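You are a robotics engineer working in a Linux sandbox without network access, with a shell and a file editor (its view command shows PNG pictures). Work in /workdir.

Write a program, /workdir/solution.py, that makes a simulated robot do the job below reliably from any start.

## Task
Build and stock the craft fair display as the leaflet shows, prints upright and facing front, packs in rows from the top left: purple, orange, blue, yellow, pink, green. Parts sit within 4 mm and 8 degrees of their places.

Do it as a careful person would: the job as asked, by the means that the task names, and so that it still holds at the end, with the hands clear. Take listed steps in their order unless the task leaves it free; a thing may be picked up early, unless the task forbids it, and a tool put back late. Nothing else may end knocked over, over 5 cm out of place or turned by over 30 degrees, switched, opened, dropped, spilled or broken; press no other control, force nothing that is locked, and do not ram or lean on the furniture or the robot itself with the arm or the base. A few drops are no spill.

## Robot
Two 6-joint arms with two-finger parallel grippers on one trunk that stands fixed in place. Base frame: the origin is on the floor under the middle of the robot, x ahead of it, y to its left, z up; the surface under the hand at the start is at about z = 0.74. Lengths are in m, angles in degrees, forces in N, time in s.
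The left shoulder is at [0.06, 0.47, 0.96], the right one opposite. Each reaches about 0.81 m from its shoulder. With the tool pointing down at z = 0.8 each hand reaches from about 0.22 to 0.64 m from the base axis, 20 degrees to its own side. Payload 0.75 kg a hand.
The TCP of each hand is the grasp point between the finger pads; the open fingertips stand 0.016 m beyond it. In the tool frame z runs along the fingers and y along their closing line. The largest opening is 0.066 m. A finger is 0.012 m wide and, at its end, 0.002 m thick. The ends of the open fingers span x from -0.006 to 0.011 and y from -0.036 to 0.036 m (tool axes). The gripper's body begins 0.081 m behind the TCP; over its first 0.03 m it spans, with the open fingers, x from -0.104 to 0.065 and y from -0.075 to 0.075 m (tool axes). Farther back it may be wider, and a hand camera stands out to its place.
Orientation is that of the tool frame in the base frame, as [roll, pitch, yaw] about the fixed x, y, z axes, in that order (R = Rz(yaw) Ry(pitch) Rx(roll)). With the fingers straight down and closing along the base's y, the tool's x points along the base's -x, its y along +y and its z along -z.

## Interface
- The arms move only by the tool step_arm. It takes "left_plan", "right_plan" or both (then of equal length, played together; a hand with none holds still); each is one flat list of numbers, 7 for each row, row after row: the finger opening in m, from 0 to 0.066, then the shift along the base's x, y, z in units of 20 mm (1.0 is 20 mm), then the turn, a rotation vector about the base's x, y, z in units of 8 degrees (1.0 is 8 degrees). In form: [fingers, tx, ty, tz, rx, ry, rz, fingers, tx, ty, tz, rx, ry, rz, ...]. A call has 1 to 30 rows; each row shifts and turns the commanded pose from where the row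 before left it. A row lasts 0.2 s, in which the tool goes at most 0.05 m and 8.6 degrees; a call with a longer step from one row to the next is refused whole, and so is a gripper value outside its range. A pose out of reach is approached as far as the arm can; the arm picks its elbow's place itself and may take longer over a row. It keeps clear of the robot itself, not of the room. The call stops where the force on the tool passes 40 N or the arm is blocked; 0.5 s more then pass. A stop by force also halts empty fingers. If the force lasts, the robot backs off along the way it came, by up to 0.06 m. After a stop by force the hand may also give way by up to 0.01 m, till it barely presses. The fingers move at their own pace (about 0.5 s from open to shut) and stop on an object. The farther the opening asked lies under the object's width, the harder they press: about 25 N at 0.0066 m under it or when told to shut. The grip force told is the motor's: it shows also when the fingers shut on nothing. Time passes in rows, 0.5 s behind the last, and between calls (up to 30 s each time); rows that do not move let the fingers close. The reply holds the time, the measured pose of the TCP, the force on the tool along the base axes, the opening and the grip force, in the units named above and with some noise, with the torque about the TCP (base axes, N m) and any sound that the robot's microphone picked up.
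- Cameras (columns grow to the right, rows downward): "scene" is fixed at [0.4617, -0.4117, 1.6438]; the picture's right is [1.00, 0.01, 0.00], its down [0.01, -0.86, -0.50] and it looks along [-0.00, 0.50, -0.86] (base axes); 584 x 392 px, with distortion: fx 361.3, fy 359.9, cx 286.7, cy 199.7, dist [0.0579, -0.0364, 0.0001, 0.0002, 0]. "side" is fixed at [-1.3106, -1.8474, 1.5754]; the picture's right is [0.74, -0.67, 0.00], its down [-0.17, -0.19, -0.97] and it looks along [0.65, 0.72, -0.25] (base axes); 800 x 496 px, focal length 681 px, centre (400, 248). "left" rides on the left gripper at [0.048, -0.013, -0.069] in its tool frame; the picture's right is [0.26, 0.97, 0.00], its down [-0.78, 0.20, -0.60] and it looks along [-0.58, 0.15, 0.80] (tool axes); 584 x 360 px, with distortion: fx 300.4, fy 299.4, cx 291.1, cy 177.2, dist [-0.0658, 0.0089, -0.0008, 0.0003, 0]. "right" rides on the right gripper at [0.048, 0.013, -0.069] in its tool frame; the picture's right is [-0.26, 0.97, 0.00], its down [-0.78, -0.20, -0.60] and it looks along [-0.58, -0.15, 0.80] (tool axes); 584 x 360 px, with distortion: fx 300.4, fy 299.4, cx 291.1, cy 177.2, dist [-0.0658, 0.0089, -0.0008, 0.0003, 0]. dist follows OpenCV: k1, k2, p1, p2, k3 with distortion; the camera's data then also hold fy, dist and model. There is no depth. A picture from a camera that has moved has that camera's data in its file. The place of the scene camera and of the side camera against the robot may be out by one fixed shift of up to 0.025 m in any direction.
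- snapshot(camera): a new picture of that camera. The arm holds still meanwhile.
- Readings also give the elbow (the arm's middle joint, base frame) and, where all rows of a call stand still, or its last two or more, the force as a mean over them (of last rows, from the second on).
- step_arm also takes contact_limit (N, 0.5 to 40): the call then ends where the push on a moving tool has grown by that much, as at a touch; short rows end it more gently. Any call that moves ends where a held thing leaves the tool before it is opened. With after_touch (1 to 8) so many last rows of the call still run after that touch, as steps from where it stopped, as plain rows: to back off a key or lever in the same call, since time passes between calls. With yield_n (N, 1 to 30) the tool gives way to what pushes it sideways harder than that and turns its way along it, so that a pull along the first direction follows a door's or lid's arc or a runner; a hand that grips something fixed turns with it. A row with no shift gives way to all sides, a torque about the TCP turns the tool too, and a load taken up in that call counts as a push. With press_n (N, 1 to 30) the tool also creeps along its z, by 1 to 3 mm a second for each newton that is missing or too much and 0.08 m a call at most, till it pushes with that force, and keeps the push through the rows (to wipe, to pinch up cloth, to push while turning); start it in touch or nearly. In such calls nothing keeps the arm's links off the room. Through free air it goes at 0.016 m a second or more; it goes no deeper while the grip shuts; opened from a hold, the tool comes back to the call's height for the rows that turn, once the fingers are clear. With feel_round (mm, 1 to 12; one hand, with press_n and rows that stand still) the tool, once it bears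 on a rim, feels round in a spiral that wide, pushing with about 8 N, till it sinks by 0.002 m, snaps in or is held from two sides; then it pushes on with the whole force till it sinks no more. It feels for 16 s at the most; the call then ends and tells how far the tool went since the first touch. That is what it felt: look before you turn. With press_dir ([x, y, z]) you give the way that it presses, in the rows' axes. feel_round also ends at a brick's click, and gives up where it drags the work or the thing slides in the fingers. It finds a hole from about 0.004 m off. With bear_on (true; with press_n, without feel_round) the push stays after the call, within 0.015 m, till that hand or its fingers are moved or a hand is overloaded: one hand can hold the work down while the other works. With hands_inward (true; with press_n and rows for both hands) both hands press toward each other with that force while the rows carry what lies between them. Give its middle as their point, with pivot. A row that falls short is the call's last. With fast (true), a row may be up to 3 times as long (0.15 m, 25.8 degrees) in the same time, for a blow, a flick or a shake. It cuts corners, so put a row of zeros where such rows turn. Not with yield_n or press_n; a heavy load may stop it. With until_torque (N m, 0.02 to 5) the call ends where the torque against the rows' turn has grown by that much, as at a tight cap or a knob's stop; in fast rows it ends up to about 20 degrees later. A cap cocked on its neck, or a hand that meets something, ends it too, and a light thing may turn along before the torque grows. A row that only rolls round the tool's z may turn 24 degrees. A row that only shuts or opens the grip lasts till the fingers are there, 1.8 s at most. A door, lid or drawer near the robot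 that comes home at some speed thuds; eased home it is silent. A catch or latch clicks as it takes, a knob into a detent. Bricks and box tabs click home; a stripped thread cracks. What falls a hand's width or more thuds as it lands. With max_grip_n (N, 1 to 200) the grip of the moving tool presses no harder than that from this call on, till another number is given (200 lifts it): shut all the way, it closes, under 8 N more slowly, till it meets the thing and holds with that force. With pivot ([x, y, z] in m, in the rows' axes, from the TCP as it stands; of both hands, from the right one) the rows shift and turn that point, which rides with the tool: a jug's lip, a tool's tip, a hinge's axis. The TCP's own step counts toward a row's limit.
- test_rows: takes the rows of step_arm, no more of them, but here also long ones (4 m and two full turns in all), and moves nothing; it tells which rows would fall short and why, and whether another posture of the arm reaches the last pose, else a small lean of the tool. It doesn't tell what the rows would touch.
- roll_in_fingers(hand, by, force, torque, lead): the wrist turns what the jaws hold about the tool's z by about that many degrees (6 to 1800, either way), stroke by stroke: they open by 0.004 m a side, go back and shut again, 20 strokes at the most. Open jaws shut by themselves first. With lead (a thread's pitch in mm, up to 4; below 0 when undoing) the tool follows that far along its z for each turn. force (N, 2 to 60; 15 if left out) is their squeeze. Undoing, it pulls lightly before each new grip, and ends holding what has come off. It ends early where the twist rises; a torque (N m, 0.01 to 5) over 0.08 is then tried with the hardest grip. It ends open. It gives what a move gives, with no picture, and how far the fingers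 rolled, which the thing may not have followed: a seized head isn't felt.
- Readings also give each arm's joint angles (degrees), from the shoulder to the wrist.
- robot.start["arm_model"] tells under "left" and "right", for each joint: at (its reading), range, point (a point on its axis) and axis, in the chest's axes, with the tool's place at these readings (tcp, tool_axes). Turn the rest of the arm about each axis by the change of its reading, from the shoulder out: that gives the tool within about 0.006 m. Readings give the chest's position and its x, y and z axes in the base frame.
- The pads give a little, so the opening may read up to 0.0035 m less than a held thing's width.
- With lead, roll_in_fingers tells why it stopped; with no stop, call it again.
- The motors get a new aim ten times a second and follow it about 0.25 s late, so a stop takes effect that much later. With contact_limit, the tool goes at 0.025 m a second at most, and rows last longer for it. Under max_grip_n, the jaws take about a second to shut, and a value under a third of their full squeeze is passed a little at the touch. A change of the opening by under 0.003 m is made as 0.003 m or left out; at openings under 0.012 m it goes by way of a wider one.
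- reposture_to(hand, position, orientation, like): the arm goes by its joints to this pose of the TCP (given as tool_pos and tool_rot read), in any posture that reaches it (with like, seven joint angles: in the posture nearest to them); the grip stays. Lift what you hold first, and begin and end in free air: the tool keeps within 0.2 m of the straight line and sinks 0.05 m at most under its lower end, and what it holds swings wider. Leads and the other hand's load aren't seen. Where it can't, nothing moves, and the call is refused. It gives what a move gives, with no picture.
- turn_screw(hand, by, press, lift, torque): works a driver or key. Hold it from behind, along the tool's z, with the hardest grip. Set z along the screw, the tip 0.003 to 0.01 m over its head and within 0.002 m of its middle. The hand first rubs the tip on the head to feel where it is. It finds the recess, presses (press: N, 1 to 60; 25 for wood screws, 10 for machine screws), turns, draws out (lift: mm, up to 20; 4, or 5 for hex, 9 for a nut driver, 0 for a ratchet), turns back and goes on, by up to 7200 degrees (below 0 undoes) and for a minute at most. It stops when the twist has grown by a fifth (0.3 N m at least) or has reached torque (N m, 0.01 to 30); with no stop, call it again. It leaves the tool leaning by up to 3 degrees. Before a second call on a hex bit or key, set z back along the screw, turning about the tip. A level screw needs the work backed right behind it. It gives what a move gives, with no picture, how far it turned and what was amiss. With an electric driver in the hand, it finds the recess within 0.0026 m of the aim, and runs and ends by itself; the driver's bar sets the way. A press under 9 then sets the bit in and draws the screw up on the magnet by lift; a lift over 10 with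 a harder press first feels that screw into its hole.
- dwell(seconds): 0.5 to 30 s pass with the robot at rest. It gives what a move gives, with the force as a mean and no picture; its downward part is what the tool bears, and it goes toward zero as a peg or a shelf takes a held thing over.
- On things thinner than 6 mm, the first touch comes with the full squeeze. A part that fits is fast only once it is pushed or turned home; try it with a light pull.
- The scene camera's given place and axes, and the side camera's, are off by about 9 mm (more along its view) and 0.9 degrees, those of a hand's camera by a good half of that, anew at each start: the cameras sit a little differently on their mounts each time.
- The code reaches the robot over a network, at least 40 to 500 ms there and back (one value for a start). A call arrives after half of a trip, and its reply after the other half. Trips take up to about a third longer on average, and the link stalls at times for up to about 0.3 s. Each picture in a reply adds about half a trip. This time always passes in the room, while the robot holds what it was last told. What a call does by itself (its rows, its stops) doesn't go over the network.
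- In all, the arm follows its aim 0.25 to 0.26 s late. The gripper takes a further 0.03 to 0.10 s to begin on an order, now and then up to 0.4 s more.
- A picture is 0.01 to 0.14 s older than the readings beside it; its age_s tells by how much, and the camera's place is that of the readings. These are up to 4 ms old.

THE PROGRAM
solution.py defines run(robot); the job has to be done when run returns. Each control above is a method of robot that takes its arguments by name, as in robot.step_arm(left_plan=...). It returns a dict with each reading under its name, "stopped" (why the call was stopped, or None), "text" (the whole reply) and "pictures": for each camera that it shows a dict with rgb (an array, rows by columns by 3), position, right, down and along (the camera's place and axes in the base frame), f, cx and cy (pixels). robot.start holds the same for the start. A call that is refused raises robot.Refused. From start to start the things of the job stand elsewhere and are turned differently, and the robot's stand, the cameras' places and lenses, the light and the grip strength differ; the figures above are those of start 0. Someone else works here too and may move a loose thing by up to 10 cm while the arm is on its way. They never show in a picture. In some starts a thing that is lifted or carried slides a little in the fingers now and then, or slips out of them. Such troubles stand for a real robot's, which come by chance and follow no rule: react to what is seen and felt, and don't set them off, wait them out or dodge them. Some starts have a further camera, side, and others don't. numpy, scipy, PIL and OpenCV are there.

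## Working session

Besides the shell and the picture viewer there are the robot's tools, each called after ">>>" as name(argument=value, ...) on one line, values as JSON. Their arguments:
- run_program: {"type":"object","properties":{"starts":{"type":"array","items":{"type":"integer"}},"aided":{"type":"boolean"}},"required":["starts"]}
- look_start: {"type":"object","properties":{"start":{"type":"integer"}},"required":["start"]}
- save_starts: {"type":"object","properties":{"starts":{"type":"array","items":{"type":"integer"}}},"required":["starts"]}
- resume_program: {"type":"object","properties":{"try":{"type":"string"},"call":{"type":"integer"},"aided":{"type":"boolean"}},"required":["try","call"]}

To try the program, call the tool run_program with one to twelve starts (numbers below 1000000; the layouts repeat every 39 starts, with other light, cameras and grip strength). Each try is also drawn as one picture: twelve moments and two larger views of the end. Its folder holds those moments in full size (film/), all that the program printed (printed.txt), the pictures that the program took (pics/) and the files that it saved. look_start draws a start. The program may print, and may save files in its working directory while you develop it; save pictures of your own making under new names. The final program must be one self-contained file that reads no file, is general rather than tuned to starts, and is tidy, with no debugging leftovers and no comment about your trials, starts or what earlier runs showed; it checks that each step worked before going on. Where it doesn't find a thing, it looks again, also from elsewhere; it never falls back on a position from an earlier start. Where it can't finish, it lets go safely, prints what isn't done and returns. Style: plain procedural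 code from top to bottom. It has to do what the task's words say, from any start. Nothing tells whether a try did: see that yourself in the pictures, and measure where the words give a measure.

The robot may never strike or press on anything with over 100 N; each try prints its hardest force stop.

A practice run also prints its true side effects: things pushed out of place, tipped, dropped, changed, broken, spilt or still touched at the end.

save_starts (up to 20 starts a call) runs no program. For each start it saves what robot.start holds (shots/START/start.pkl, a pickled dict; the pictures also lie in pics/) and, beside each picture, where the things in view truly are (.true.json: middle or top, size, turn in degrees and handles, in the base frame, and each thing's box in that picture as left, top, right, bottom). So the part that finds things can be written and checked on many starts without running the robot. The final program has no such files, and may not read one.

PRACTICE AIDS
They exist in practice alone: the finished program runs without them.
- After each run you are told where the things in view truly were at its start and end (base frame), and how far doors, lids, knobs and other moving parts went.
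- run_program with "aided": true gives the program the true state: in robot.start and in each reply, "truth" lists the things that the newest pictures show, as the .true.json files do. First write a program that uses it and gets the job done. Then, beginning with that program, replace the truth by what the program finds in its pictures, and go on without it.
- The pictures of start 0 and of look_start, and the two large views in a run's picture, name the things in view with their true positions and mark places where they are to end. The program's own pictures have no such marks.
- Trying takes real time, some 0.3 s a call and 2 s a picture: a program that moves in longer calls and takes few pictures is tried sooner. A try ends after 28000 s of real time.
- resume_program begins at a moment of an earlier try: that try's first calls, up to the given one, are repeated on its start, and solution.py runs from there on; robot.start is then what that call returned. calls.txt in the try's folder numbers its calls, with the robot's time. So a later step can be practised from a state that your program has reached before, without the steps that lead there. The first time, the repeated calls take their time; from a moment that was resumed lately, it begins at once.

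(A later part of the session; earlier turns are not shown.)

```bash
cd /workdir && cat src/70_plan.py
```

```text
# ---------------------------------------------------------------- planning: room, routes and views

MARGIN, BACK, HOVER = 24, 38, 18
PARKED = np.array([12, -15, 100, 0, 85, 0.0])


def pose_of(part):
    return chain_frame(part.chain)


def in_hand(arm):
    return chain_frame(arm.part.chain[1:])


def other_arm(world, arm):
    return world.arms[arm is world.arms[0]]


def finger_gap(arm):
    return int(round(arm.grip_width if arm.part else arm.opening))


def fixed(world):
    """What stands fast, as obstacles."""
    return [(shape, np.eye(4)) for shape in [*world.fixtures.values(), *world.room]] + \
        [(world.stand, world.arms[0].first_base @ inv(world.arms[0].shoulder))]


def bulks(parts):
    return [(p.kind.bulk, pose_of(p)) for p in parts]


def standing(world, but=None):
    return fixed(world) + bulks(p for p in on_table(world) if p is not but)


def arm_bodies(arm, q, opening=None):
    """The shapes of an arm and of what it holds, with their clouds and their frames at q."""
    upper, fore, tool = arm_frames(arm, q)
    shapes = [hand_shape(arm.side, finger_gap(arm) if opening is None else opening), *link_shapes()]
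    bodies = [(shape, shape.cloud, F) for shape, F in zip(shapes, (tool, upper, fore))]
    if arm.part:
        bodies.append((arm.part.kind.bulk, arm.part.kind.cloud, tool @ in_hand(arm)))
    return bodies


def swept_by(arm, postures):
    return [(shape, F) for shape, _, frames in arm_bodies(arm, np.array(postures)) for F in frames]


def room_for(arm, q, obstacles, most=MARGIN, opening=None):
    room = np.full(len(q), float(most))
    for _, cloud, frames in arm_bodies(arm, q, opening):
        close_in(room, cloud, frames, obstacles)
    return room


def posture_cost(q):
    """The price of a nearly stretched elbow or a nearly straight wrist; inf beyond the joints' limits."""
    cost = (np.maximum(48 - q[..., 2], 0) / 14) ** 2 + (np.maximum(32 - q[..., 4], 0) / 10) ** 2
    return np.where(((q > LOW) & (q < HIGH)).all(-1), cost, np.inf)


def room_cost(room):
    return np.where(room > 2.5, (12 / np.maximum(room, 1)) ** 2, np.inf)


def swing_cost(q, r):
    return np.abs((q - r) * [2, 2, 1.5, 1, 1, 1]).max(-1) / 100


def joint_line(arm, a, b):
    """Postures from a to b, with the rows that it takes to get to each."""
    path = np.linspace(a, b, int(np.abs((b - a) * [7, 7, 5, 2, 2, 1]).max() / 9) + 2)
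    tool = tool_at(arm, path)
    far, angle = gap(tool[:-1], tool[1:])
    rows = np.maximum.reduce([far / 40, angle / 7.6, np.abs(np.diff(path, axis=0)).max(1) / 9])
    return path, np.r_[0, np.cumsum(rows + 1e-6)]


def escapes(arm, q):
    """Postures next to q that lead away from the table."""
    tool = tool_at(arm, q)
    moved = joints_for(arm, np.array([raised(tool, 45), raised(tool, 100), raised(drawn_back(tool, 50), 15)]))
    options = np.vstack([moved, q - np.outer([7, 14, 24], np.eye(6)[1])])
    return [q] + list(options[np.isfinite(posture_cost(options)) & (np.abs(options - q).max(1) < 50)])


def find_route(arm, goal, obstacles):
    """The quickest route found that keeps its distance, with the most that it falls short of that distance."""
    start, rng = arm.plan[-1], np.random.default_rng(0)
    ends = np.array([start, goal])
    end_tools, end_room = tool_at(arm, ends), room_for(arm, ends, obstacles)
    checked = {}

    def overhang(path):
        """A mild price on carrying a part out to the table's front edge."""
        x = tool_at(arm, path)[:, 0, 3]
        return min(min(-190, end_tools[:, 0, 3].min() - 20) - x.min(), 60) / 20 if arm.part else -np.inf

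    def shortfall(a, b):
        key = (*a, *b)
        if key not in checked:
            path = joint_line(arm, a, b)[0]
            far, angle = zip(*(gap(T, tool_at(arm, path)) for T in end_tools))
            wanted = (end_room[:, None] - 1.5 + 0.2 * (np.array(far) + np.array(angle))).min(0)
            checked[key] = max((np.minimum(wanted, MARGIN) - room_for(arm, path, obstacles)).max(), overhang(path))
        return checked[key]

    def duration(route):
        return swing_cost(np.array(route[:-1]), np.array(route[1:])).sum()

    pairs = list(itertools.product(escapes(arm, start), escapes(arm, goal)))
    detours = np.clip((start + goal) / 2 + rng.normal([-8, -20, 10, 0, 0, 0], [15, 15, 15, 20, 20, 20], (12, 6)), LOW, HIGH)
    plain = sorted(([start, a, b, goal] for a, b in pairs), key=duration)
    roundabout = sorted(([start, a, c, b, goal] for a, b in pairs for c in detours), key=duration)
    best = None, np.inf
    for route in plain + roundabout:
        short = -np.inf
        for k in np.argsort([np.abs(b - a).max() for a, b in zip(route, route[1:])]):
            if short < best[1]:
                short = max(short, shortfall(route[k], route[k + 1]))
        if short < best[1]:
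            best = route, short
        if best[1] <= 0 or len(checked) > (160 if best[1] > 4 else 70):
            break
    return best


def follow(arm, route):
    """Queue a route, slower at its ends and bends."""
    for a, b in zip(route, route[1:]):
        path, rows = joint_line(arm, a, b)
        if rows[-1] > 0.01:
            pace = np.ones(int(np.ceil(rows[-1] + 1.2)))
            pace[0], pace[-1] = 0.5, 0.3
            at = np.cumsum(pace) / pace.sum() * rows[-1]
            add_rows(arm, np.array([np.interp(at, rows, joint) for joint in path.T]).T)


def make_way(world, arm, bodies, refuge):
    """Queue a move of the arm toward the posture refuge, till it is well clear of the bodies."""
    tool = tool_at(arm, arm.plan[-1])
    options = np.vstack([joints_for(arm, np.array([raised(tool, 70), raised(drawn_back(tool, 70), 60)])),
                         np.linspace(escapes(arm, arm.plan[-1])[-1], PARKED, 7)])
    options = options[np.isfinite(posture_cost(options))] if refuge is None else refuge[None]
    clear = np.flatnonzero(room_for(arm, options, bodies + standing(world), MARGIN + 20) >= MARGIN + 20 * (refuge is None))
    travel(world, arm, options[clear[0]] if len(clear) else PARKED)


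def travel(world, arm, goal, then=(), refuge=None):
    """Queue a safe move to the posture goal, with the other arm clear of it and of the postures in then."""
    other, table = other_arm(world, arm), standing(world)
    if len(then) and room_for(arm, np.array([goal, *then]), swept_by(other, other.plan[-1:])).min() < MARGIN:
        make_way(world, other, swept_by(arm, [arm.plan[-1], goal, *then]), refuge)
    route, short = find_route(arm, goal, table + swept_by(other, other.plan[-1:]))
    if short > 4 and len(then) and not other.part and np.abs(other.plan[-1] - PARKED).max() > 5:
        travel(world, other, PARKED)
        return travel(world, arm, goal)
    if short > MARGIN - 10:
        raise Setback(f'no free way for the {arm.name} arm')
    path, meanwhile = np.vstack([joint_line(arm, a, b)[0] for a, b in zip(route, route[1:])]), other.plan[len(arm.rows):-1]
    if meanwhile and room_for(arm, path[::2], swept_by(other, meanwhile[::2]), MARGIN + 10).min() < MARGIN + 10:
        pause(arm, len(other.rows) - len(arm.rows))
    pause(other, max(len(arm.rows) - len(other.rows), 0) * bool(other.rows))
    follow(arm, route)


def stand_by(arm, T, obstacles):
    """A pose near T that has room for the errors of a quick move, and from which the way to T is straight."""
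    ways = unit([Z, Z - 0.4 * X, Z - X, Z + 0.4 * X, Z - T[:3, 2]])
    steps = np.arange(0, 85, 12.0)
    poses = frame(ways[:, None] * steps[:, None]) @ T
    q = joints_for(arm, poses.reshape(-1, 4, 4))
    room = np.where(np.isfinite(posture_cost(q)), room_for(arm, q, obstacles, MARGIN - 2), -9).reshape(len(ways), -1)
    usable = np.cumprod(room > room[:, :1] - 1, 1)
    return poses[np.unravel_index(np.argmax(usable * (100 + room - 0.08 * steps)), room.shape)]


def hidden(eye, points, obstacles):
    blocked = np.zeros(len(points), bool)
    for shape, T in obstacles:
        local = inv(T)
        blocked |= ray_hits(shape, put(local, eye), (points - eye) @ local[:3, :3].T) < 1
    return blocked


def past_fingers(arm, points):
    """Which points, given in the frame of the arm's camera, lie in its picture and clear of its open fingers."""
    rays, eye = cells((-0.95, 0.96), (-0.55, 0.56), 0.025) + Z, arm.mount.T
    clear = ~hidden(put(eye, 12 * Z), put(eye, 300 * rays.reshape(-1, 3)), [(hand_shape(arm.side, WIDE_OPEN), np.eye(4))])
    clear = np.pad(clear.reshape(rays.shape[:2]), 1)
    index = np.round((points[..., :2] / np.maximum(points[..., 2:], 1) - rays[0, 0, :2]) / 0.025).astype(int) + 1
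    index = np.clip(index, 0, np.array(clear.shape) - 1)
    return clear[index[..., 0], index[..., 1]]


def find_view(world, arm, points, near, far, others, slope=(15, 80), wish=0.7):
    """A posture from which the arm's camera sees the points, clear of the table's things and of the others;
    None if there is none. wish is what the sight is worth against the way there."""
    rng, count = np.random.default_rng(world.effort), 5000
    down, heading, distance = np.radians(rng.uniform(*slope, count)), rng.uniform(-2.2, 2.2, count), rng.uniform(near, far, count)
    sight = np.c_[np.cos(down) * np.cos(heading), np.cos(down) * np.sin(heading), -np.sin(down)]
    right = unit(np.cross(sight, rng.normal(size=(count, 3))))
    targets = points.mean(0) + rng.normal(size=(count, 3)) * points.std(0) / 2
    cameras = frame(targets - sight * distance[:, None], np.stack([right, np.cross(sight, right), sight], -1)) @ spin(0, 9)
    q = joints_for(arm, cameras @ inv(arm.mount.T))
    cost = 0.5 * posture_cost(q) + 1.2 * swing_cost(q, arm.plan[-1]) + distance / 100
    cameras, q, cost = (v[np.isfinite(cost)] for v in (cameras, q, cost))
    framed = past_fingers(arm, put(inv(cameras), points))
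    order = np.argsort(cost + wish / (framed.mean(1) + 0.02) ** 1.5)
    obstacles, chosen = standing(world) + others, []
    for some in np.array_split(order, 1 + len(order) // 200):
        chosen += list(some[room_for(arm, q[some], obstacles, MARGIN + 6, WIDE_OPEN) >= MARGIN + 6][:40 - len(chosen)])
        if len(chosen) >= 20:
            break
    for k in chosen:
        cost[k] += wish / ((framed[k] & ~hidden(cameras[k, :3, 3], points, obstacles)).mean() + 0.02) ** 1.5
    return q[min(chosen, key=lambda k: cost[k])] if chosen else None


# ---------------------------------------------------------------- planning: grips and handovers

HANDOVER_COST = 7


def some_grips(grips, rows):
    return Bag(T=grips.T[rows], width=grips.width[rows], cost=grips.cost[rows], lean=grips.lean, sink=grips.sink)


def held_grip(arm):
    return Bag(T=inv(in_hand(arm))[None], width=np.array([arm.grip_width]), cost=np.zeros(1), lean=np.eye(4), sink=0)


def grip_costs(kind, grips):
    """The price of a grip by itself: far from the part's middle, its weight has a long lever."""
    return grips.cost + (length(put(grips.T, PAD) - kind.shape.centre) / 60) ** 2


def station_costs(arm, kind, grips, pose, lift, obstacles):
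    """The price of taking or leaving the part at pose with each grip, and the posture there."""
    T = pose @ grips.lean @ grips.T
    stops = np.stack([T, drawn_back(T, 12), drawn_back(T, 25), drawn_back(T, BACK), raised(T, lift / 2), raised(T, lift)])
    q = joints_for(arm, stops[[0, 3, 5]])
    lever = (np.cross(put(pose, kind.shape.centre) - put(T, PAD), Z) * T[:, :3, 1]).sum(1)
    looking_up = np.maximum((T @ arm.mount.T)[:, 2, 2] + 0.5, 0)
    cost = posture_cost(q).max(0) + (lever / 30) ** 2 + 3 * looking_up + swing_cost(q[0], PARKED) / 2
    cost[np.abs(q - q[0]).max((0, 2)) > 40] = np.inf
    for width in np.unique(grips.width):
        rows = np.flatnonzero(np.isfinite(cost) & (grips.width == width))
        room = np.full(len(rows), 14.0)
        for k, stop in enumerate(stops[:, rows]):
            close_in(room, hand_shape(arm.side, opening_for(width) if k < 4 else int(width)).cloud, stop, obstacles)
        close_in(room, link_shapes()[1].cloud, arm_frames(arm, q[0, rows])[1], obstacles)
        cost[rows] += room_cost(room)
    return cost, q[0]


def hands_room(giver, given, taken):
    """The room between the two hands for each pair of grips, as one comes in and the other leaves."""
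    room = np.full(len(given.T), 16.0)
    for a, b in set(zip(given.width, taken.width)):
        rows = np.flatnonzero((given.width == a) & (taken.width == b))
        part = room[rows]
        for leave, come in [(0, 0), (0, 19), (19, 0), (0, BACK), (BACK, 0)]:
            frames = inv(drawn_back(given.T[rows], leave)) @ drawn_back(taken.T[rows], come)
            close_in(part, hand_shape(-giver.side, opening_for(b)).cloud, frames,
                     [(hand_shape(giver.side, opening_for(a)), np.eye(4))])
        room[rows] = part
    return room


def best_pairs(giver, given, before, taken, after, limit, count=4):
    """The cheapest pairs of grips that fit on the part together, as (price, giver's grip, taker's grip)."""
    i, j = np.flatnonzero(before < limit), np.flatnonzero(after < limit)
    i, j = np.repeat(i, len(j)), np.tile(j, len(i))
    spine = np.array([(3, 0, 10), (0, 0, -10), (0, 0, -30), (0, 0, -50), (0, 0, -85), (0, 60, -85), (0, -60, -85),
                      (50, 0, -80), (-85, 0, -115), (0, 0, -140)])
    girth = np.array([8, 13, 20, 26, 22, 18, 18, 10, 20, 38])
    order = np.argsort(before[i] + after[j], kind='stable')
    pairs = []
    for first in range(0, min(len(order), 60000), 1500):
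        a, b = i[order[first:first + 1500]], j[order[first:first + 1500]]
        if before[a[0]] + after[b[0]] + 1 > limit:
            break
        apart = length(put(given.T[a], spine)[:, :, None] - put(taken.T[b], spine)[:, None]) - girth - girth[:, None]
        likely = apart.min((1, 2)) > np.where(np.maximum(given.width[a], taken.width[b]) > 30, -8, 4)
        a, b = a[likely], b[likely]
        price = before[a] + after[b] + 1.5 * room_cost(hands_room(giver, some_grips(given, a), some_grips(taken, b)))
        pairs = sorted(pairs + [p for p in zip(price, a, b) if p[0] < limit])[:count]
        if len(pairs) == count:
            limit = pairs[-1][0]
    return pairs


def find_meeting(world, giver, given, taken, near, onward, part):
    """Where in the air the part can change hands: its pose, or None. near and onward are the two arms'
    postures before and after; given and taken are single grips."""
    taker, rng, count = other_arm(world, giver), np.random.default_rng(world.effort), 3000
    between = (giver.base[:3, 3] + taker.base[:3, 3]) / 2
    middles = np.c_[rng.uniform(-150, -30, count), between[1] + rng.uniform(-110, 110, count), rng.uniform(150, 290, count)]
    swings = rng.normal(size=(count, 3)) * rng.uniform(10, 80, (count, 1))
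    R = Rotation.from_rotvec(swings, degrees=True).as_matrix() @ (tool_at(giver, near) @ inv(given.T[0]))[:3, :3]
    poses = frame(middles, R) @ frame(-part.kind.shape.centre)
    stops = [joints_for(arm, np.stack([poses @ g.T, drawn_back(poses @ g.T, BACK + 15)])) for arm, g in ((giver, given), (taker, taken))]
    cost = 2 * (swing_cost(stops[0][0], near) + swing_cost(stops[1][0], onward)) + swing_cost(stops[1][0], taker.q)
    for q in stops:
        cost += 2 * posture_cost(q - [0, 0, 12, 0, 8, 0]).max(0) + np.where(np.abs(q[1] - q[0]).max(1) < 30, 0, np.inf)
    chosen = np.argsort(cost)[:150]
    chosen = chosen[np.isfinite(cost[chosen])]
    room, table = np.full(len(chosen), MARGIN + 6.0), standing(world, part)
    close_in(room, part.kind.cloud, poses[chosen], table)
    for arm, q, grip in zip((giver, taker), stops, (given, taken)):
        for k in (0, 1):
            close_in(room, hand_shape(arm.side, opening_for(grip.width[0])).cloud, tool_at(arm, q[k, chosen]), table)
    for k in chosen[room >= MARGIN + 6][:20]:
        bodies = [arm_bodies(arm, q[:, k], 20)[:3] for arm, q in zip((giver, taker), stops)]
        spare = np.full(2, float(MARGIN))
        for mine, theirs in (bodies, bodies[::-1]):
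            for _, cloud, frames in mine:
                close_in(spare, cloud, frames, [(shape, F[0]) for shape, _, F in theirs[1:]])
        if spare.min() >= MARGIN:
            return poses[k]
    return None


def ends_for(world, part, goal, lift, obstacles):
    """For each arm, the price of leaving the part at its goal with each grip, the way round and the posture."""
    ends = {}
    for arm in world.arms:
        found = [station_costs(arm, part.kind, part.kind.grips, goal @ spin(2, t), lift, obstacles) for t in part.kind.turns]
        cost, q = (np.array(column) for column in zip(*found))
        way, rows = cost.argmin(0), np.arange(cost.shape[1])
        ends[arm.name] = Bag(cost=cost[way, rows] + grip_costs(part.kind, part.kind.grips), q=q[way, rows])
    return ends


def plan_from(world, part, arm, grips, before, postures, ends, limit, twice=False):
    """The cheapest way on from one of the grips by a handover, or by two, as a plan; None if there is none."""
    taker, all_grips = other_arm(world, arm), part.kind.grips
    after, onward = ends[taker.name].cost, ends[taker.name].q
    if twice:
        between, after = grip_costs(part.kind, all_grips), np.full(len(after), np.inf)
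        firsts = best_pairs(arm, grips, before, all_grips, between, limit, 300)
        usable = np.where(np.isin(np.arange(len(after)), [b for _, _, b in firsts]), between, np.inf)
        for price, a, _ in reversed(best_pairs(taker, all_grips, usable, all_grips, ends[arm.name].cost, limit, 12)):
            after[a] = price + HANDOVER_COST
        onward = np.tile(PARKED, (len(after), 1))
    for price, a, b in best_pairs(arm, grips, before, all_grips, after, limit - HANDOVER_COST, 8):
        given, taken = some_grips(grips, [a]), some_grips(all_grips, [b])
        pose = find_meeting(world, arm, given, taken, postures[a], onward[b], part)
        if pose is not None:
            return Bag(cost=price + HANDOVER_COST, part=part, arm=arm, grip=given, taken=taken, meeting=pose)
    return None


def lift_for(part):
    return (part.kind.depth if part.state == 'placed' else 12 * (part.state == 'stored')) + HOVER + 6


def ways_to_take(world, part, pose, obstacles):
    """For each arm and each set of grips: the price of taking the part at pose with each grip, and the posture."""
    for arm, grips in itertools.product(world.arms, [part.kind.grips] + part.kind.makeshifts * (part.state == 'loose')):
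        yield arm, grips, *station_costs(arm, part.kind, grips, pose, lift_for(part), obstacles)


def plan_pick(world, parts, ends, limit=90):
    """The cheapest of the parts to bring to the goal, with the arm and the grip to take it by."""
    best, starts = None, []
    for part in parts:
        for arm, grips, cost, q in ways_to_take(world, part, pose_of(part), standing(world, part)):
            starts.append((cost + grip_costs(part.kind, grips), q, part, arm, grips))
            if not grips.sink:
                total = cost + grips.cost - part.kind.grips.cost + ends[arm.name].cost + swing_cost(q, ends[arm.name].q)
                if total.min() < limit:
                    limit = total.min()
                    best = Bag(cost=limit, part=part, arm=arm, grip=some_grips(grips, [total.argmin()]), taken=None)
    for twice in (False, True):
        for cost, q, part, arm, grips in sorted(starts, key=lambda s: s[0].min()):
            if cost.min() + HANDOVER_COST * (1 + 3 * twice) < limit:
                plan = plan_from(world, part, arm, grips, cost, q, ends, limit, twice)
                if plan:
                    best, limit = plan, plan.cost
    return best
```

```bash
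cd /workdir && cat src/30_kit.py && cat d27.py && cat st.py && cat d25.py
```

```text
# ---------------------------------------------------------------- the hand and the arm's links, as shapes

PAD, FINGERTIP = np.array([3.8, 0, 9.0]), np.array([3.8, 0, 16.2])
WIDE_OPEN = 66


@lru_cache(None)
def finger_shape(side):
    """A finger at zero opening, in the tool's frame."""
    mirror = np.array([1, side, 1])
    a, b, c, d = np.array([(-1.24, .14, 16.2), (8.79, .14, 16.2), (8.79, 1.85, 16.2), (-1.24, 1.85, 16.2)]) * mirror
    e, f, g, h = np.array([(-19.6, 5.1, -36), (18.96, 5.1, -36), (19.26, 24.3, -36), (-17, 24.3, -36)]) * mirror
    inner, outer, near, far = np.array([(0, -1, -.08), (0, 1, .33), (1, 0, .25), (-1, 0, .33)]) * mirror
    solids = [np.array([a, b, c, d, e, f, g, h]),
              np.vstack([[e, f, g, h], corners((-23, 27), (6, 27), (-48, -59)) * mirror]),
              corners((-19, 18), (7, 27), (-59, -75)) * mirror]
    edges = [edge(a, b, inner, Z), edge(a, e, inner, far), edge(c, g, near, outer), edge(b, f, inner, near)]
    return make_shape(solids, edges, DARK)


@lru_cache(None)
def palm_shape(side):
    wrist = [(x, y, z) for x, y in turn(Z, np.arange(8) * 45.0)[:, :2, 0] * 40 for z in (-138, -225)]
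    mount = [(x, y, z) for y in (-24, 24) for x, z in [(-100, -99), (-62, -112), (-72, -138), (-112, -120)]]
    return make_shape([corners((-18, 20), (-74, 74), (-73, -102)), corners((-40, 20), (-17, 17), (-96, -140)),
                       corners((18, 66), (2 * side, 25 * side), (-68, -93)), np.array(mount),
                       corners((-75, -30), (-16, 16), (-114, -140)), np.array(wrist)], [], DARK)


@lru_cache(None)
def palm_skin(side):
    return skin(palm_shape(side).solids, 9)


@lru_cache(None)
def hand_shape(side, opening):
    solids = [s + Y * k * opening / 2 for k in (-1, 1) for s in finger_shape(k).solids]
    shape = make_shape(solids + palm_shape(side).solids, [], DARK)
    shape.cloud = make_cloud(np.vstack([skin(solids, 5), palm_skin(side)]))
    return shape


@lru_cache(None)
def link_shapes():
    upper = make_shape([corners((-30, 30), (-40, 40), (0, 320)), corners((-30, 90), (-40, 40), (265, 335))], [], DARK)
    fore = make_shape([corners((-32, 32), (-36, 36), (-30, 325))], [], DARK)
    for shape in (upper, fore):
        shape.cloud = make_cloud(skin(shape.solids, 22))
    return upper, fore


# ---------------------------------------------------------------- the kit
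# The board's frame lies on the mat under the middle of the base: x to the back, y to the left, z up.
# A part's frame lies at the middle of its lower end, with the board's axes when the part is in its place.

STEPS = [(-48, 26), (-10, 50), (28, 74)]
SIDE_SLOTS = [85, -85]
SIGN_SLOT, TAG_SLOT, POCKET = (60, 0, 128), (-48, 141, 2), (-42.2, -141.8, 3.8)
RACKS = [(15, -205, 3), (15, -253, 3)]
SIGN_HOLDER, TAG_HOLDER = (85, 310, 2), (-130, 130, 2)
PACK_HOLDERS = [(x, y, 2) for x in (-115, -20, 75) for y in (-315, -393)]
SHELF_HEIGHT, NOTCH_DEPTH, PACK_DEPTH = 22, 5, 14
PACK_HUES = {'purple': 272, 'orange': 22, 'blue': 208, 'yellow': 48, 'pink': 335, 'green': 140}


def fixture_shapes():
    """What stands fast on the table, by name."""
    slots = [e for y in SIDE_SLOTS for e in slot_edges((-45.5, 45.5), around(y, 3.5), 14, 1.5)]
    slots += slot_edges(around(TAG_SLOT[0], 2), around(TAG_SLOT[1], 23.5), 14, 1.5)
    slots += slot_edges(around(POCKET[0], 18.2), around(POCKET[1], 18.2), 14, 1.5)
    mat = [(-190, 130), (-435, 435), (-8, -0.4)]
    shapes = {'table': make_shape([corners((-236, 500), (-565, 573), (-40, -8))], [], LIGHT),
              'mat': make_shape([corners(*mat)], [e for e in box_edges(*mat) if min(e[2], e[5]) > -4], DARK),
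              'base': block((-76, 76), (-170, 170), (0, 14), WOODEN, slots)}
    holders = [(p, 72, 14, 13.8) for p in RACKS] + [(p, 11, 37, 13.8) for p in PACK_HOLDERS]
    holders += [(SIGN_HOLDER, 11, 117, 15.7), (TAG_HOLDER, 10.5, 29.5, 13.8)]
    for k, (p, x, y, top) in enumerate(holders):
        shapes[f'holder {k}'] = block(around(p[0], x), around(p[1], y), (0, top), WOODEN)
    return shapes


def room_shapes():
    """What stands round the mat and must not be touched: the wall, the chest, the basket, the leaflet and the shirts."""
    slope = [(x, y, z) for y in (-600, 600) for x, z in [(238, -8), (238, 40), (385, 280), (385, 900), (600, 900), (600, -8)]]
    solids = [corners((-900, 600), (592, 700), (-100, 900)), corners((20, 600), (-1500, -570), (-700, 165)),
              corners((220, 430), (320, 570), (-8, 115)), np.array(slope, float)]
    return [make_shape([solid], [], LIGHT) for solid in solids]


def side_shape():
    outline = [(-70, 11), (-45, 11), (-45, 0), (45, 0), (45, 11), (71, 11), (71, 161), (64.5, 161), (62.5, 159),
               (62.5, 137), (57.5, 137), (57.5, 159), (55.5, 161), (49.2, 161)]
    pieces = [[(-45, 0), (45, 0), (45, 11), (-45, 11)], [(-70, 11), (71, 11), (71, 23), (-70, 23)],
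              [(38.6, 71), (71, 71), (71, 137), (45.9, 137), (38.6, 85)],
              [(45.9, 137), (57.5, 137), (57.5, 161), (49.2, 161)], [(62.5, 137), (71, 137), (71, 161), (62.5, 161)]]
    for k, (x, z) in reversed(list(enumerate(STEPS))):
        z, front = z - 3, x - 24 if k else -70
        lip = [(x - 10.6, z), (x - 10.6, z + 8), (x - 12.6, z + 10), (front, z + 10)]
        outline += [(x + 10.6, z + 14), (x + 10.6, z)] + lip
        pieces.append(lip + [(front - 1.7 * (k > 0), z)])
        if k:
            pieces.append([(x - 27.4, z - 24), (71, z - 24), (71, z), (x - 25.7, z), (x - 27.4, z - 10)])
    solids = [np.array([(x, y, z) for x, z in piece for y in (-3, 3)], float) for piece in pieces]
    return make_shape(solids, prism_edges(outline, 1, -3, 3), WOODEN)


def notched_bar(half, height, depth, tone, more=()):
    """A shelf or the sign: it spans both sides, with a notch for each."""
    notch = [(-5.6, 0), (-3.8, 1.8), (-3.8, depth), (3.8, depth), (3.8, 1.8), (5.6, 0)]
    outline = [(-110, 0)] + [(c + y, z) for c in (-85, 85) for y, z in notch] + [(110, 0), (110, height), (-110, height)]
    solids = [corners((-half, half), (-110, 110), (depth, height))]
    solids += [corners((-half, half), y, (0, depth)) for y in [(-110, -88.8), (-81.2, 81.2), (88.8, 110)]]
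    return make_shape(solids, prism_edges(outline, 0, -half, half) + list(more), tone)


def spray_shape():
    """A square bottle with round corners, a collar, a cap, and a ring on its +x side."""
    def square(inset, z, count=24):
        return circle(7.5 - inset, z, count) + 9.3 * np.sign(circle(1, 0, count))

    rings = [[circle(1), square(1.8, 0), square(0, 1.4), square(0, 59.5), square(3, 61)],
             [circle(1, 66), circle(12, 66), circle(12, 79.5), circle(10.6, 79.5)],
             [circle(10.6, 80.5), circle(10.6, 100.8), circle(9.4, 102), circle(1, 102)],
             put(frame((22, 0, 77)) @ spin(1, -np.arange(0, 361, 22.5)), circle(1.05, 0, 8) + 9 * X)]
    edges = [e for row in rings for e in round_edges(row)]
    edges += [edge(a, b, a + b - 132 * Z, a + b - 132 * Z, Z, rule=4, runs_on=9)
              for a, b in zip(circle(12, 66), np.roll(circle(12, 66), 1, 0))]
    solids = [np.vstack(row) for row in [(square(0, 0.5, 8), square(0, 59.5, 8), circle(9, 65, 8)),
                                         (circle(12, 66, 12), circle(12, 79.5, 12)), (circle(10.6, 79.5, 12), circle(10.6, 101.5, 12))]]
    shape = make_shape(solids, edges, MIXED)
    shape.bulk = make_shape(solids + [corners((11, 32.2), (-1.5, 1.5), (66.5, 87.5))], [], MIXED)
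    return shape


def grid(x, y, z):
    return corners(*(np.atleast_1d(v) for v in (x, y, z)))


def make_grips(bulk, pinches, sink=0):
    """pinches: for each way of taking the part, the closing axis, the width, the points and a surcharge.
    With sink, the points lie off its faces, and the fingertips go on by so much, down to what it lies on."""
    frames, widths, costs = [], [], []
    for axis, width, points, surcharge in pinches:
        reference = Z if abs(axis[2]) < 0.5 else X
        ways = turn(axis, np.arange(0, 360, 15.0)) @ reference
        for y in (axis, -axis):
            R = np.stack([np.cross(y, ways), np.broadcast_to(y, ways.shape), ways], -1)
            frames.append((frame(points[:, None], R) @ frame(-PAD)).reshape(-1, 4, 4))
            widths += [width] * len(frames[-1])
            costs += [surcharge] * len(frames[-1])
    frames, widths = np.concatenate(frames), np.array(widths)
    room = np.where((distance_to(bulk, put(frames, FINGERTIP)) < 3.5) | (sink == 0), 8.0, 0)
    for side, back in itertools.product((-1, 1), (0, 20)):
        close_in(room, make_cloud(palm_skin(side)), drawn_back(frames, back), [(bulk, np.eye(4))])
    for width, back in itertools.product(np.unique(widths), (0, 12, 24)):
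        spare = np.where(widths == width, 2.0, -1)
        close_in(spare, hand_shape(1, opening_for(width)).cloud, drawn_back(frames, back), [(bulk, np.eye(4))])
        room[(widths == width) & (spare < 2 - 1.5 * bool(sink))] = 0
    keep = room >= 8
    return Bag(T=frames[keep], width=widths[keep], cost=np.array(costs)[keep], lean=np.eye(4), sink=sink)


def make_kind(shape, pinches, seat, gates, rests, turns=(0,), lookalikes=(), by_rim=(), leans=(), clarity=1):
    """seat: the points that go into its slot; gates: the heights over its place at which it may catch on a rim;
    rests: the ways in which it can lie on the table, in groups, the likelier first; turns: its equal ways round;
    lookalikes: the other ways round in which it has nearly the same outline; by_rim: pinches for when it lies flat;
    leans: angles about its length from which the closing fingers roll it straight;
    clarity: how much of its outline shows, beside that of a thing that isn't see-through."""
    bulk = getattr(shape, 'bulk', shape)
    grips = make_grips(bulk, pinches)
    shifts = [Bag(**dict(vars(grips), cost=grips.cost + 4, lean=frame(shape.centre) @ spin(1, a) @ frame(-shape.centre)))
              for a in leans]
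    if by_rim:
        out = np.outer([-1, 1], shape.half == shape.half.min()) * (shape.half.min() + length(FINGERTIP - PAD) + 2)
        shifts.append(make_grips(bulk, [(axis, width, (points[:, None] + out).reshape(-1, 3), surcharge)
                                        for axis, width, points, surcharge in by_rim], 2 * shape.half.min() + 3))
    return Bag(shape=shape, bulk=bulk, cloud=make_cloud(skin(bulk.solids, 6)), seat=np.array(seat, float), gates=gates,
               depth=gates[0], rests=rests, turns=turns, lookalikes=list(lookalikes), grips=grips, makeshifts=shifts,
               clarity=clarity)


def opening_for(width):
    return int(min(width + 12, WIDE_OPEN))


def part_kinds():
    def band(x, y, low, high):
        return print_edges(x, np.array([(-y, low), (-y, high), (y, high), (y, low)]), 0)

    side = side_shape()
    panel = print_edges(-2, circle(7.7, 0, 16) + np.sign(circle(1, 0, 16)) * [15.4, 5, 0] + 30.15 * Y, 3)
    discs = [e for y in (-19.1, -6.35, 6.35, 19.1) for e in print_edges(-2, circle(4.8, 0, 12) + [y, 9.5, 0], 0.7)]
    faces = grid(np.arange(-62, 70, 12.0), 0, np.r_[19, 30:160:12.0])
    faces = faces[(distance_to(side, faces[:, None] + turn(Y, np.arange(8) * 45.0) @ X * 6.5) < 1e-3).all(1)]
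    square_grips = [(axis, 34, grid(0, 0, (14, 26, 38, 50)) + aside * np.cross(axis, Z) - abs(aside) * Z, abs(aside) / 4)
                    for axis in (X, Y) for aside in (-6, 0, 6)]
    round_grips = [(axis, 21, grid(0, 0, 93), 2) for axis in turn(Z, np.arange(0, 180, 15.0)) @ X]
    slots = [e for y in (-40, 40) for e in slot_edges((-2.8, 2.8), around(y, 31), SHELF_HEIGHT, 1.5)]
    span, unslotted, notches = np.r_[-100, -75:76:12.5, 100], (-100, -75, 0, 75, 100), [(0, -85, 0), (0, 85, 0)]
    flat, upright = [spin(1, 90), spin(1, -90)], [np.eye(4)]
    return {
        'side': make_kind(side, [(Y, 6, faces, 0)], [(-45, 0, 0), (45, 0, 0)], [11], [[spin(0, 90), spin(0, -90)]],
                          by_rim=[(Z, 47, grid(-10, 0, 23.5), 0), (Z, 57, grid(-28, 0, 28.5), 2), (X, 32, grid(54.8, 0, 79), 3)]),
        'shelf': make_kind(notched_bar(10, SHELF_HEIGHT, NOTCH_DEPTH, LIGHT, slots),
                           [(X, 20, grid(0, span, (11, 15)), 0), (X, 20, grid(0, span[::2], (4, 19)), 3),
                            (Z, 22, grid((-3, 3), unslotted, 11), 1), (Z, 22, grid((-7, 7), unslotted, 11), 3)],
                           notches, [10, NOTCH_DEPTH], [[spin(1, a) for a in (0, 90, 180)]], (0, 180),
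                           frame(Z * SHELF_HEIGHT / 2) @ spin(1, [90, 180, 270]) @ frame(-Z * SHELF_HEIGHT / 2),
                           leans=(-16, 16)),
        'sign': make_kind(notched_bar(2, 64, 12, DARK), [(X, 4, grid(0, span, (10, 40, 54)), 0)], notches, [36, 12], [flat],
                          by_rim=[(Z, 64, grid(0, (-60, -30, 0, 30, 60), 32), 0)]),
        'pack': make_kind(block((-2, 2), (-29.8, 29.8), (0, 62), MIXED, band(-2, 29, 47.7, 60.8) + panel + discs),
                          [(X, 4, grid(0, (-21, -10, 0, 10, 21), (9, 30, 42, 53)), 0),
                           (Y, 60, grid(0, 0, (22, 30, 38, 46, 54)), 1)], [(0, -30, 0), (0, 30, 0)], [PACK_DEPTH], [flat],
                          by_rim=[(Y, 60, grid(0, 0, (16, 31, 46)), 0), (Z, 62, grid(0, (-15, 0, 15), 31), 2)]),
        'tag': make_kind(block((-1.5, 1.5), (-22.5, 22.5), (0, 60), LIGHT, band(-1.5, 21.7, 53.6, 59)),
                         [(X, 3, grid(0, (-13, 0, 13), (9, 30, 40, 51)), 0),
                          (Y, 45, grid(0, 0, (30, 40, 50)), 3)], [(0, -22, 0), (0, 22, 0)], [12], [flat],
                         by_rim=[(Y, 45, grid(0, 0, (16, 30, 44)), 0), (Z, 60, grid(0, 0, 30), 2)]),
        'spray': make_kind(spray_shape(), square_grips + round_grips,
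                           corners((-14, 14), (-14, 14), (0,)), [10.5], [upright, [spin(1, -90), spin(0, 90), spin(0, -90)]],
                           lookalikes=spin(2, [90, 180, 270]), clarity=0.8),
    }
exec(open('d25.py').read().split("if __name__=='__main__' and len")[0])
RIMW=2; DBG=[]
CASES=[('020_start19',31,44,'shelf 3',(-13,137,57)),('020_start30',9,20,'side 1',(79,27,16)),('020_start31',10,22,'side 2',(105,-74,12)),('020_start35',15,27,'side 2',(-10,-166,17)),('020_start35',53,64,'shelf 2',(-27,118,57)),
('020_start37',15,28,'side 2',(-1,-85,90)),('020_start42',9,22,'side 1',(-19,-252,78)),('020_start44',9,21,'side 1',(37,-40,17)),('020_start52',8,20,'side 1',(208,-202,62))]
def case(i,n=99):
    r,a,b,name,c=CASES[i]; d=data(r); w=world_at(d,a); V=views_of(d,range(a,min(b+1,a+n))); p=next(p for p in w.parts if p.name==name); p.state='missing'; survey(w,V); return w,V,p,np.array(c)
if len(sys.argv)>1:
  for i in eval(sys.argv[1]):
    w,V,p,c=case(i,int(sys.argv[2])); t=time.time(); G=leaning_guesses(w,V,p.kind,4); t=time.time()-t
    F=[try_pose(w,V,p,g) for g in G]; cen=p.kind.shape.centre
    print(CASES[i][0],p.name,'%.0fs'%t,*['w%.2f d%.0f>%.0f e%.0f%s'%(DBG[0]((g@frame(cen))[None])[0],length(put(g,cen)-c),length(put(f[2],cen)-c),f[0],'*'*bool(f[1])) for g,f in zip(G,F)],sep=' | ',flush=True)
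# helpers to redo take_stock offline
exec(open('/workdir/rl.py').read())
def views_of(d,ks):
    out=[]
    for k in ks:
        w,vs=look_views(d,k); out+=[frozen(v,arm_items(w,v.arm)) for v in vs]
    return out
def jobs_for(w):
    jobs=make_jobs()
    for j in jobs:
        f=[p for p in on_table(w) if p.sort==j.sort and p.colour==j.colour and in_place(p,j)]
        if f: j.part=f[0]; f[0].job=j
    return jobs
def crop(v,c,r,scale,names=None):
    pc=put(inv(chain_frame(v.chain)),c); px=project(v,pc)
    if pc[2]<20 or not in_picture(v,px): return None
    R=r*v.lens[0]/pc[2]; im=draw(v,scale,names,flip=False); x0,y0=np.maximum(px-R,0)*scale; x1,y1=(px+R)*scale
    return cv2.resize(im[int(y0):int(y1),int(x0):int(x1)],(380,380))
exec(open('st.py').read())
import re
def base_of(d): return next(np.array(t['centre'])*1000-[0,0,7] for t in d['truth0'] if t['name']=='display base')
if __name__=='__main__' and len(sys.argv)>1:
  for r in sorted(glob.glob(sys.argv[1])):
    d=pickle.load(open(r+'/data.pkl','rb')); b=base_of(d); lines=open(r+'/log.txt').read().split('\n'); print(r)
    for i,l in enumerate(lines):
        g=re.search(r'SETBACK in do_job the (.*) has slipped',l)
        if not g: continue
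        name=g.group(1); j=next((j for j in range(i,len(lines)) if '  stock ' in lines[j]),None)
        if j is None: continue
        ks=[int(x.group(1)) for l2 in lines[i:j] for x in [re.search(r'look#(\d+)',l2)] if x]
        seen={}
        for k in ks:
            for t in d['looks'][k]['truth']:
                if name.split()[0] in t['name']: seen[tuple(t['centre'])]=t
        odd=[t for t in seen.values() if not any(np.abs(np.array(t['centre'])-u['centre']).max()<0.004 for u in d['truth0']) and not(abs(t['centre'][2]-.831)<.002 and t['tilt']==0)]
        print('  ',l[:7],name,'looks',ks[0],ks[-1],'|',*['%s yaw %d tilt %d z %s'%((np.array(t['centre'])*1000-b).round().astype(int),t['yaw'],t['tilt'],(np.array(t['foot_top_z'])*1000-748).round().astype(int)) for t in odd],'| found:',*[x[14:60] for x in lines[j+1:j+7] if x[15:].startswith(name)][:1])
```

```bash
cd /workdir && cat src/40_fit.py && cat rl.py ed.py
```

```text
# ---------------------------------------------------------------- fitting shapes to pictures
# A node is a frame with a Gaussian prior. A view has a chain of nodes that leads to its camera,
# and items: shapes, each with the chain of nodes that leads to it.

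EDGE_NOISE, SHAPE_ERROR = 1.2, 0.22


def node(T, sigma=None, cov=None):
    if sigma is not None:
        cov = np.diag(np.square(np.asarray(sigma, float)))
    return Bag(T=T.copy(), T0=T.copy(), cov=cov, post=cov)


def spread(mm, degrees):
    return [mm] * 3 + [degrees] * 3


def chain_frame(chain):
    T = np.eye(4)
    for n in chain:
        T = T @ n.T
    return T


def item(shape, chain, name=''):
    return Bag(shape=shape, chain=list(chain), name=name)


def make_view(picture, chain):
    lens = (picture['f'], picture.get('fy', picture['f']), picture['cx'], picture['cy'],
            np.array(picture.get('dist', np.zeros(5)), float))
    return Bag(rgb=np.asarray(picture['rgb'], np.float32), lens=lens, chain=list(chain), items=[])


def project(view, points):
    """Pixels of points that are given in the camera's frame."""
    fx, fy, cx, cy, (k1, k2, p1, p2, k3) = view.lens
    x, y = (points[..., i] / np.maximum(points[..., 2], 1.0) for i in (0, 1))
    r2 = np.minimum(x * x + y * y, 2.0)
    k = 1 + r2 * (k1 + r2 * (k2 + r2 * k3))
    return np.stack([fx * (x * k + 2 * p1 * x * y + p2 * (r2 + 2 * x * x)) + cx,
                     fy * (y * k + p1 * (r2 + 2 * y * y) + 2 * p2 * x * y) + cy], -1)


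def pixel_rays(view, pixels):
    fx, fy, cx, cy, dist = view.lens
    K = np.array([[fx, 0, cx], [0, fy, cy], [0, 0, 1]])
    xy = cv2.undistortPoints(np.asarray(pixels, float).reshape(-1, 1, 2), K, dist).reshape(-1, 2)
    return np.c_[xy, np.ones(len(xy))]


def in_picture(view, pixels, margin=3):
    h, w = view.rgb.shape[:2]
    return ((pixels >= margin) & (pixels <= np.array([w, h]) - 1 - margin)).all(-1)


def colours_at(view, pixels):
    pixels = pixels.astype(np.float32)
    return cv2.remap(view.rgb, pixels[..., 0], pixels[..., 1], cv2.INTER_LINEAR, borderMode=cv2.BORDER_REPLICATE)


def cast(view, rays, skip=()):
    """The first item that each ray of the camera meets: its t and its number (-1 for none)."""
    camera = chain_frame(view.chain)
    first, which = np.full(len(rays), np.inf), np.full(len(rays), -1)
    for k, it in enumerate(view.items):
        if it.name not in skip:
            T = inv(chain_frame(it.chain)) @ camera
            t = ray_hits(it.shape, T[:3, 3], rays @ T[:3, :3].T)
            which[t < first] = k
            first = np.minimum(first, t)
    return first, which


def edge_samples(view, chosen, step):
    """Points on the visible edges of the chosen items, about step pixels apart, in the camera's frame."""
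    to_camera = inv(chain_frame(view.chain))
    rows = []
    for k in chosen:
        s, T = view.items[k].shape, to_camera @ chain_frame(view.items[k].chain)
        sight = unit(inv(T)[:3, 3] - s.p)
        f1, f2 = (sight * s.n1).sum(1), (sight * s.n2).sum(1)
        seen = np.choose(s.rule.astype(int),
                         [np.maximum(f1, f2) > 0.03, f1 > 0.03, (f1 > 0.03) & (f2 < 0), f1 * f2 < 0, f1 > 0.28])
        p = put(T, s.p)
        i = np.flatnonzero(seen & (p[:, 2] > 15) & in_picture(view, project(view, p)))
        along = s.along[i] @ T[:3, :3].T
        run = project(view, p[i] + along * 0.05) - project(view, p[i] - along * 0.05)
        scale = length(run) * 10
        keep = (np.diff(np.floor(np.cumsum(scale * SPACING) / step), prepend=0) > 0) & (s.end[i] * scale > 1.5)
        i, run = i[keep], unit(run[keep])
        rows.append(np.c_[p[i], put(T, s.p[i] + s.lift[i]), s.dark[i] @ T[:3, :3].T, run[:, 1], -run[:, 0],
                          np.full(len(i), k), i, (f1[i] > 0) & (f2[i] > 0) & (s.rule[i] < 4)])
    rows = np.vstack(rows)
    p, probe, dark, normal = rows[:, :3], rows[:, 3:6], rows[:, 6:9], rows[:, 9:11]
    own = rows[:, 11].astype(int)
    aside = np.c_[normal, np.zeros(len(p))] * probe[:, 2:] * 2.5 / view.lens[0]
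    t, which = cast(view, np.vstack([probe, p + aside, p - aside]))
    t, which = t.reshape(3, -1), which.reshape(3, -1)
    covered = (t[1:] < 0.97) & (which[1:] != own)
    keep = (t[0] > 0.999) & ~covered.any(0)
    tones = np.sign([it.shape.tone for it in view.items] + [MIXED])[which]
    polarity = np.where(tones[1] * tones[2] < 0, tones[1], 0)
    towards_dark = ((project(view, p + 0.1 * dark) - project(view, p)) * normal).sum(1)
    polarity = np.where(np.abs(dark).sum(1) > 0, -np.sign(towards_dark), polarity)
    return Bag(p=p[keep], normal=normal[keep], item=own[keep], sample=rows[keep, 12].astype(int),
               faint=((rows[:, 13] > 0) | (tones[1] + tones[2] == 2 * DARK))[keep],
               polarity=polarity[keep], pixel=project(view, p[keep]))


def edge_candidates(view, s, reach, count):
    """The strongest steps in colour within reach across each sample: their offsets in pixels, and their weights."""
    offsets = np.arange(-int(np.max(reach)) - 1.5, int(np.max(reach)) + 1.6, 0.5)
    line = s.pixel[:, None] + offsets[:, None] * s.normal[:, None]
    run = np.c_[-s.normal[:, 1], s.normal[:, 0]][:, None]
    strips = [colours_at(view, line + k * run) for k in (-2, -1, 0, 1, 2)]
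    profile = sum(strips) / 5
    rise = profile[:, 3:] - profile[:, :-3]
    size = np.sqrt((rise ** 2).mean(2))
    slant = np.sqrt(((strips[3] + strips[4] - strips[0] - strips[1]) ** 2).mean(2))[:, 1:-2] / 4
    before, middle, after = size[:, :-2], size[:, 1:-1], size[:, 2:]
    contrast = middle / (4 + 0.035 * profile[:, 2:-3].mean(2))
    weight = np.clip(contrast - 0.6, 0, None) ** 2
    weight = weight / (weight + 2) / (1 + (slant[:, 1:-1] / (0.45 * middle + 1)) ** 4)
    weight *= (middle >= before) & (middle > after) & in_picture(view, line[:, 2:-3], 2)
    weight *= np.where(rise[:, 1:-1].sum(2) * s.polarity[:, None] < 0, 0.03, 1)
    weight *= 0.4 + 0.6 * middle / (cv2.dilate(middle, np.ones((1, 13))) + 1e-6)
    weight *= np.abs(offsets[2:-3] + 0.25) <= np.reshape(reach, (-1, 1))
    fine = 0.25 * (before - after) / np.minimum(before - 2 * middle + after, -1e-6)
    best = np.argsort(-weight, 1)[:, :count]
    where = offsets[2:-3] + 0.25 + np.clip(fine, -0.25, 0.25)
    return np.take_along_axis(where, best, 1), np.take_along_axis(weight, best, 1)


def edge_pull(view, s):
    """How far each sample moves along its normal, in pixels, for each mm along the camera's axes."""
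    nudge = 0.05 * np.eye(3)[:, None]
    return ((project(view, s.p + nudge) - project(view, s.p - nudge)) * s.normal).sum(2).T * 10


def edge_jacobian(view, s, free):
    """How far each sample moves along its normal, in pixels, for each motion of each free node."""
    pull = edge_pull(view, s)
    to_camera = inv(chain_frame(view.chain))
    J = np.zeros((len(s.p), 6 * len(free)))
    chains = [(view.chain, np.ones(len(s.p), bool), -1)]
    chains += [(view.items[k].chain, s.item == k, 1) for k in np.unique(s.item)]
    for chain, rows, sign in chains:
        T = to_camera
        for n in chain:
            T = T @ n.T
            for j in [j for j, f in enumerate(free) if f is n]:
                J[rows, 6 * j:6 * j + 3] += sign * pull[rows] @ T[:3, :3]
                lever = np.cross(s.p[rows] - T[:3, 3], pull[rows])
                J[rows, 6 * j + 3:6 * j + 6] += sign * np.radians(lever @ T[:3, :3])
    return J


def moves_with(view, it, free):
    return any(any(n is f for n in it.chain) != any(n is f for n in view.chain) for f in free)


def measure(views, free, names, cov, step, most):
    """Look for the edges of the named items (all, without names) as far as cov lets them stray."""
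    parts = []
    for v, view in enumerate(views):
        chosen = [k for k, it in enumerate(view.items)
                  if len(it.shape.p) and (names is None or it.name in names) and moves_with(view, it, free)]
        s = edge_samples(view, chosen, step) if chosen else None
        if s is None or not len(s.p):
            continue
        J = edge_jacobian(view, s, free)
        stray = np.sqrt(((J @ cov) * J).sum(1))
        play = SHAPE_ERROR * view.lens[0] / s.p[:, 2]
        where, weight = edge_candidates(view, s, np.clip(3 * stray + 2.5 + 2 * play, 3, 70), most)
        parts.append((J, where, weight, stray, play, np.array([view.items[k].name for k in s.item]), s.faint,
                      np.full(len(J), v), s.pixel, s.normal, s.sample))
    if not parts:
        return None
    fields = ('J', 'where', 'weight', 'stray', 'play', 'name', 'faint', 'view', 'pixel', 'normal', 'sample')
    return Bag(**{f: np.concatenate(column) for f, column in zip(fields, zip(*parts))})


def settle(m, starts, mean, info, widths):
    """Pull each start toward the edge candidates, ever more narrowly. Gives the results and their scores."""
    d, J = starts.copy(), m.J
    outer = (J[:, :, None] * J[:, None, :]).reshape(len(J), -1) if len(d) > 1 else None
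    for width in widths:
        width = np.hypot(np.reshape(width, (-1, 1)), m.play).astype(np.float32)
        miss = (m.where[None] - (d @ J.T)[:, :, None]).astype(np.float32)
        like = m.weight * np.exp(-0.5 * (miss / width[..., None]) ** 2)
        total = like.sum(2) + 0.12
        trust = np.where(m.faint, 0.5, 1) / np.maximum(EDGE_NOISE, 2 * width) ** 2
        w, pull = like.sum(2) / total * trust, (like * miss).sum(2) / total * trust
        A = info + ((w @ outer).reshape(len(d), *info.shape) if len(d) > 1 else ((J.T * w) @ J)[None])
        d = d + np.linalg.solve(A, (pull @ J + (mean - d) @ info)[..., None])[..., 0]
    score = np.log(total / 0.12).sum(1) - 1.5 * (((d - mean) @ info) * (d - mean)).sum(1)
    return d, score, A, like.sum(2)


def fit(views, free, names=None, tries=40, rounds=3, settled=(), reach=1):
    """Move the free nodes until the items' edges lie on the edges in the pictures. With tries, reach times
    their priors is searched first, but for the settled nodes. Gives the last measurement, or None."""
    size = 6 * len(free)
    prior = np.zeros((size, size))
    for j, n in enumerate(free):
        prior[6 * j:6 * j + 6, 6 * j:6 * j + 6] = n.cov
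    info, rng, m = np.linalg.inv(prior), np.random.default_rng(0), None
    searched = reach * np.repeat([all(n is not other for other in settled) for n in free], 6)
    for k in range(rounds):
        mean = np.concatenate([to_six(inv(n.T) @ n.T0) for n in free])
        wide = k == 0 and tries > 0
        m = measure(views, free, names, prior * np.outer(searched, searched) * wide, 7 if wide else 4, 5 if wide else 2)
        if m is None:
            return None
        if wide:
            starts = rng.standard_normal((tries, size)) @ np.linalg.cholesky(prior).T * searched
            starts[0] = 0
            top = np.clip(np.sqrt((m.stray ** 2).sum() / (1 + (m.stray > 0).sum())) * 0.35, 1.5, 8)
            d, score, A, like = settle(m, starts, mean, info, np.geomspace(np.resize([top, top, 0.5 * top + 0.4], tries), 0.8, 10))
        else:
            d, score, A, like = settle(m, np.zeros((1, size)), mean, info,
                                       [1.5, 1.2, 1, 0.8, 0.6] if k < rounds - 1 else [0.8, 0.6, 0.45, 0.45, 0.45])
        best = np.argmax(score)
        m.cov, m.score, m.found = np.linalg.inv(A[best]), score[best], like[best] > 0.1
        for j, n in enumerate(free):
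            n.T = n.T @ from_six(d[best, 6 * j:6 * j + 6])
            n.post = m.cov[6 * j:6 * j + 6, 6 * j:6 * j + 6]
    return m

# helpers for logged runs
exec(open('/workdir/dev.py').read()); exec(src('10','20','30','40','50','60','70','8','90'))
import os
if os.path.exists('/tmp/kinds.pkl') and os.path.getmtime('/tmp/kinds.pkl')>os.path.getmtime('/workdir/src/30_kit.py'): K=pickle.load(open('/tmp/kinds.pkl','rb'))
else: K=part_kinds(); pickle.dump(K,open('/tmp/kinds.pkl','wb'))
part_kinds=lambda:K
ST=pickle.load(open('/workdir/shots/0/start.pkl','rb'))
def run_dir(r): return sorted(glob.glob(f'/workdir/runs/{r}*'))[0]
def data(r): return pickle.load(open(run_dir(r)+'/data.pkl','rb'))
def world_at(d,k,when='after'):
    s=pickle.loads(d['looks'][k][when]); w=make_world(Bag(start=ST))
    for p,sp in zip(w.parts,s['parts']): vars(p).update(sp)
    for a,sa in zip(w.arms,s['arms']): vars(a).update(sa); a.part=next((p for p in w.parts if p.name==sa['part']),None)
    return w
def pic_view(d,i,w):
    n,name,png,lens,q,width=d['pics'][i]; arm=w.arms[name=='right']
    v=Bag(rgb=cv2.imdecode(png,cv2.IMREAD_COLOR).astype(np.float32),lens=lens,chain=[arm.node,arm.mount],arm=arm,q=q,width=width); v.items=table_items(w)+arm_items(w,arm); return v
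def look_views(d,k,when='after'):
    w=world_at(d,k,when); return w,[pic_view(d,i,w) for i in d['looks'][k]['pics']]
if __name__=='__main__' and sys.argv[0].endswith('rl.py'):
    d=data(sys.argv[1]); ims=[];lab=[]
    for k in eval(sys.argv[2]):
        w,vs=look_views(d,k,sys.argv[5] if len(sys.argv)>5 else 'after')
        for v in vs: ims.append(draw(v,float(sys.argv[4]) if len(sys.argv)>4 else 1.3)); lab.append(f'{k} {v.arm.name}')
    montage(ims,int(sys.argv[3]),'/workdir/v/m.png',1,lab)
def sub(f,a,b):
    f='/workdir/'+f; s=open(f).read(); assert s.count(a)==1,(f,s.count(a),a); open(f,'w').write(s.replace(a,b))
def between(f,a,b,new):
    f='/workdir/'+f; s=open(f).read(); i=s.index(a); j=s.index(b,i+1) if b else len(s); open(f,'w').write(s[:i]+new+s[j:])
```

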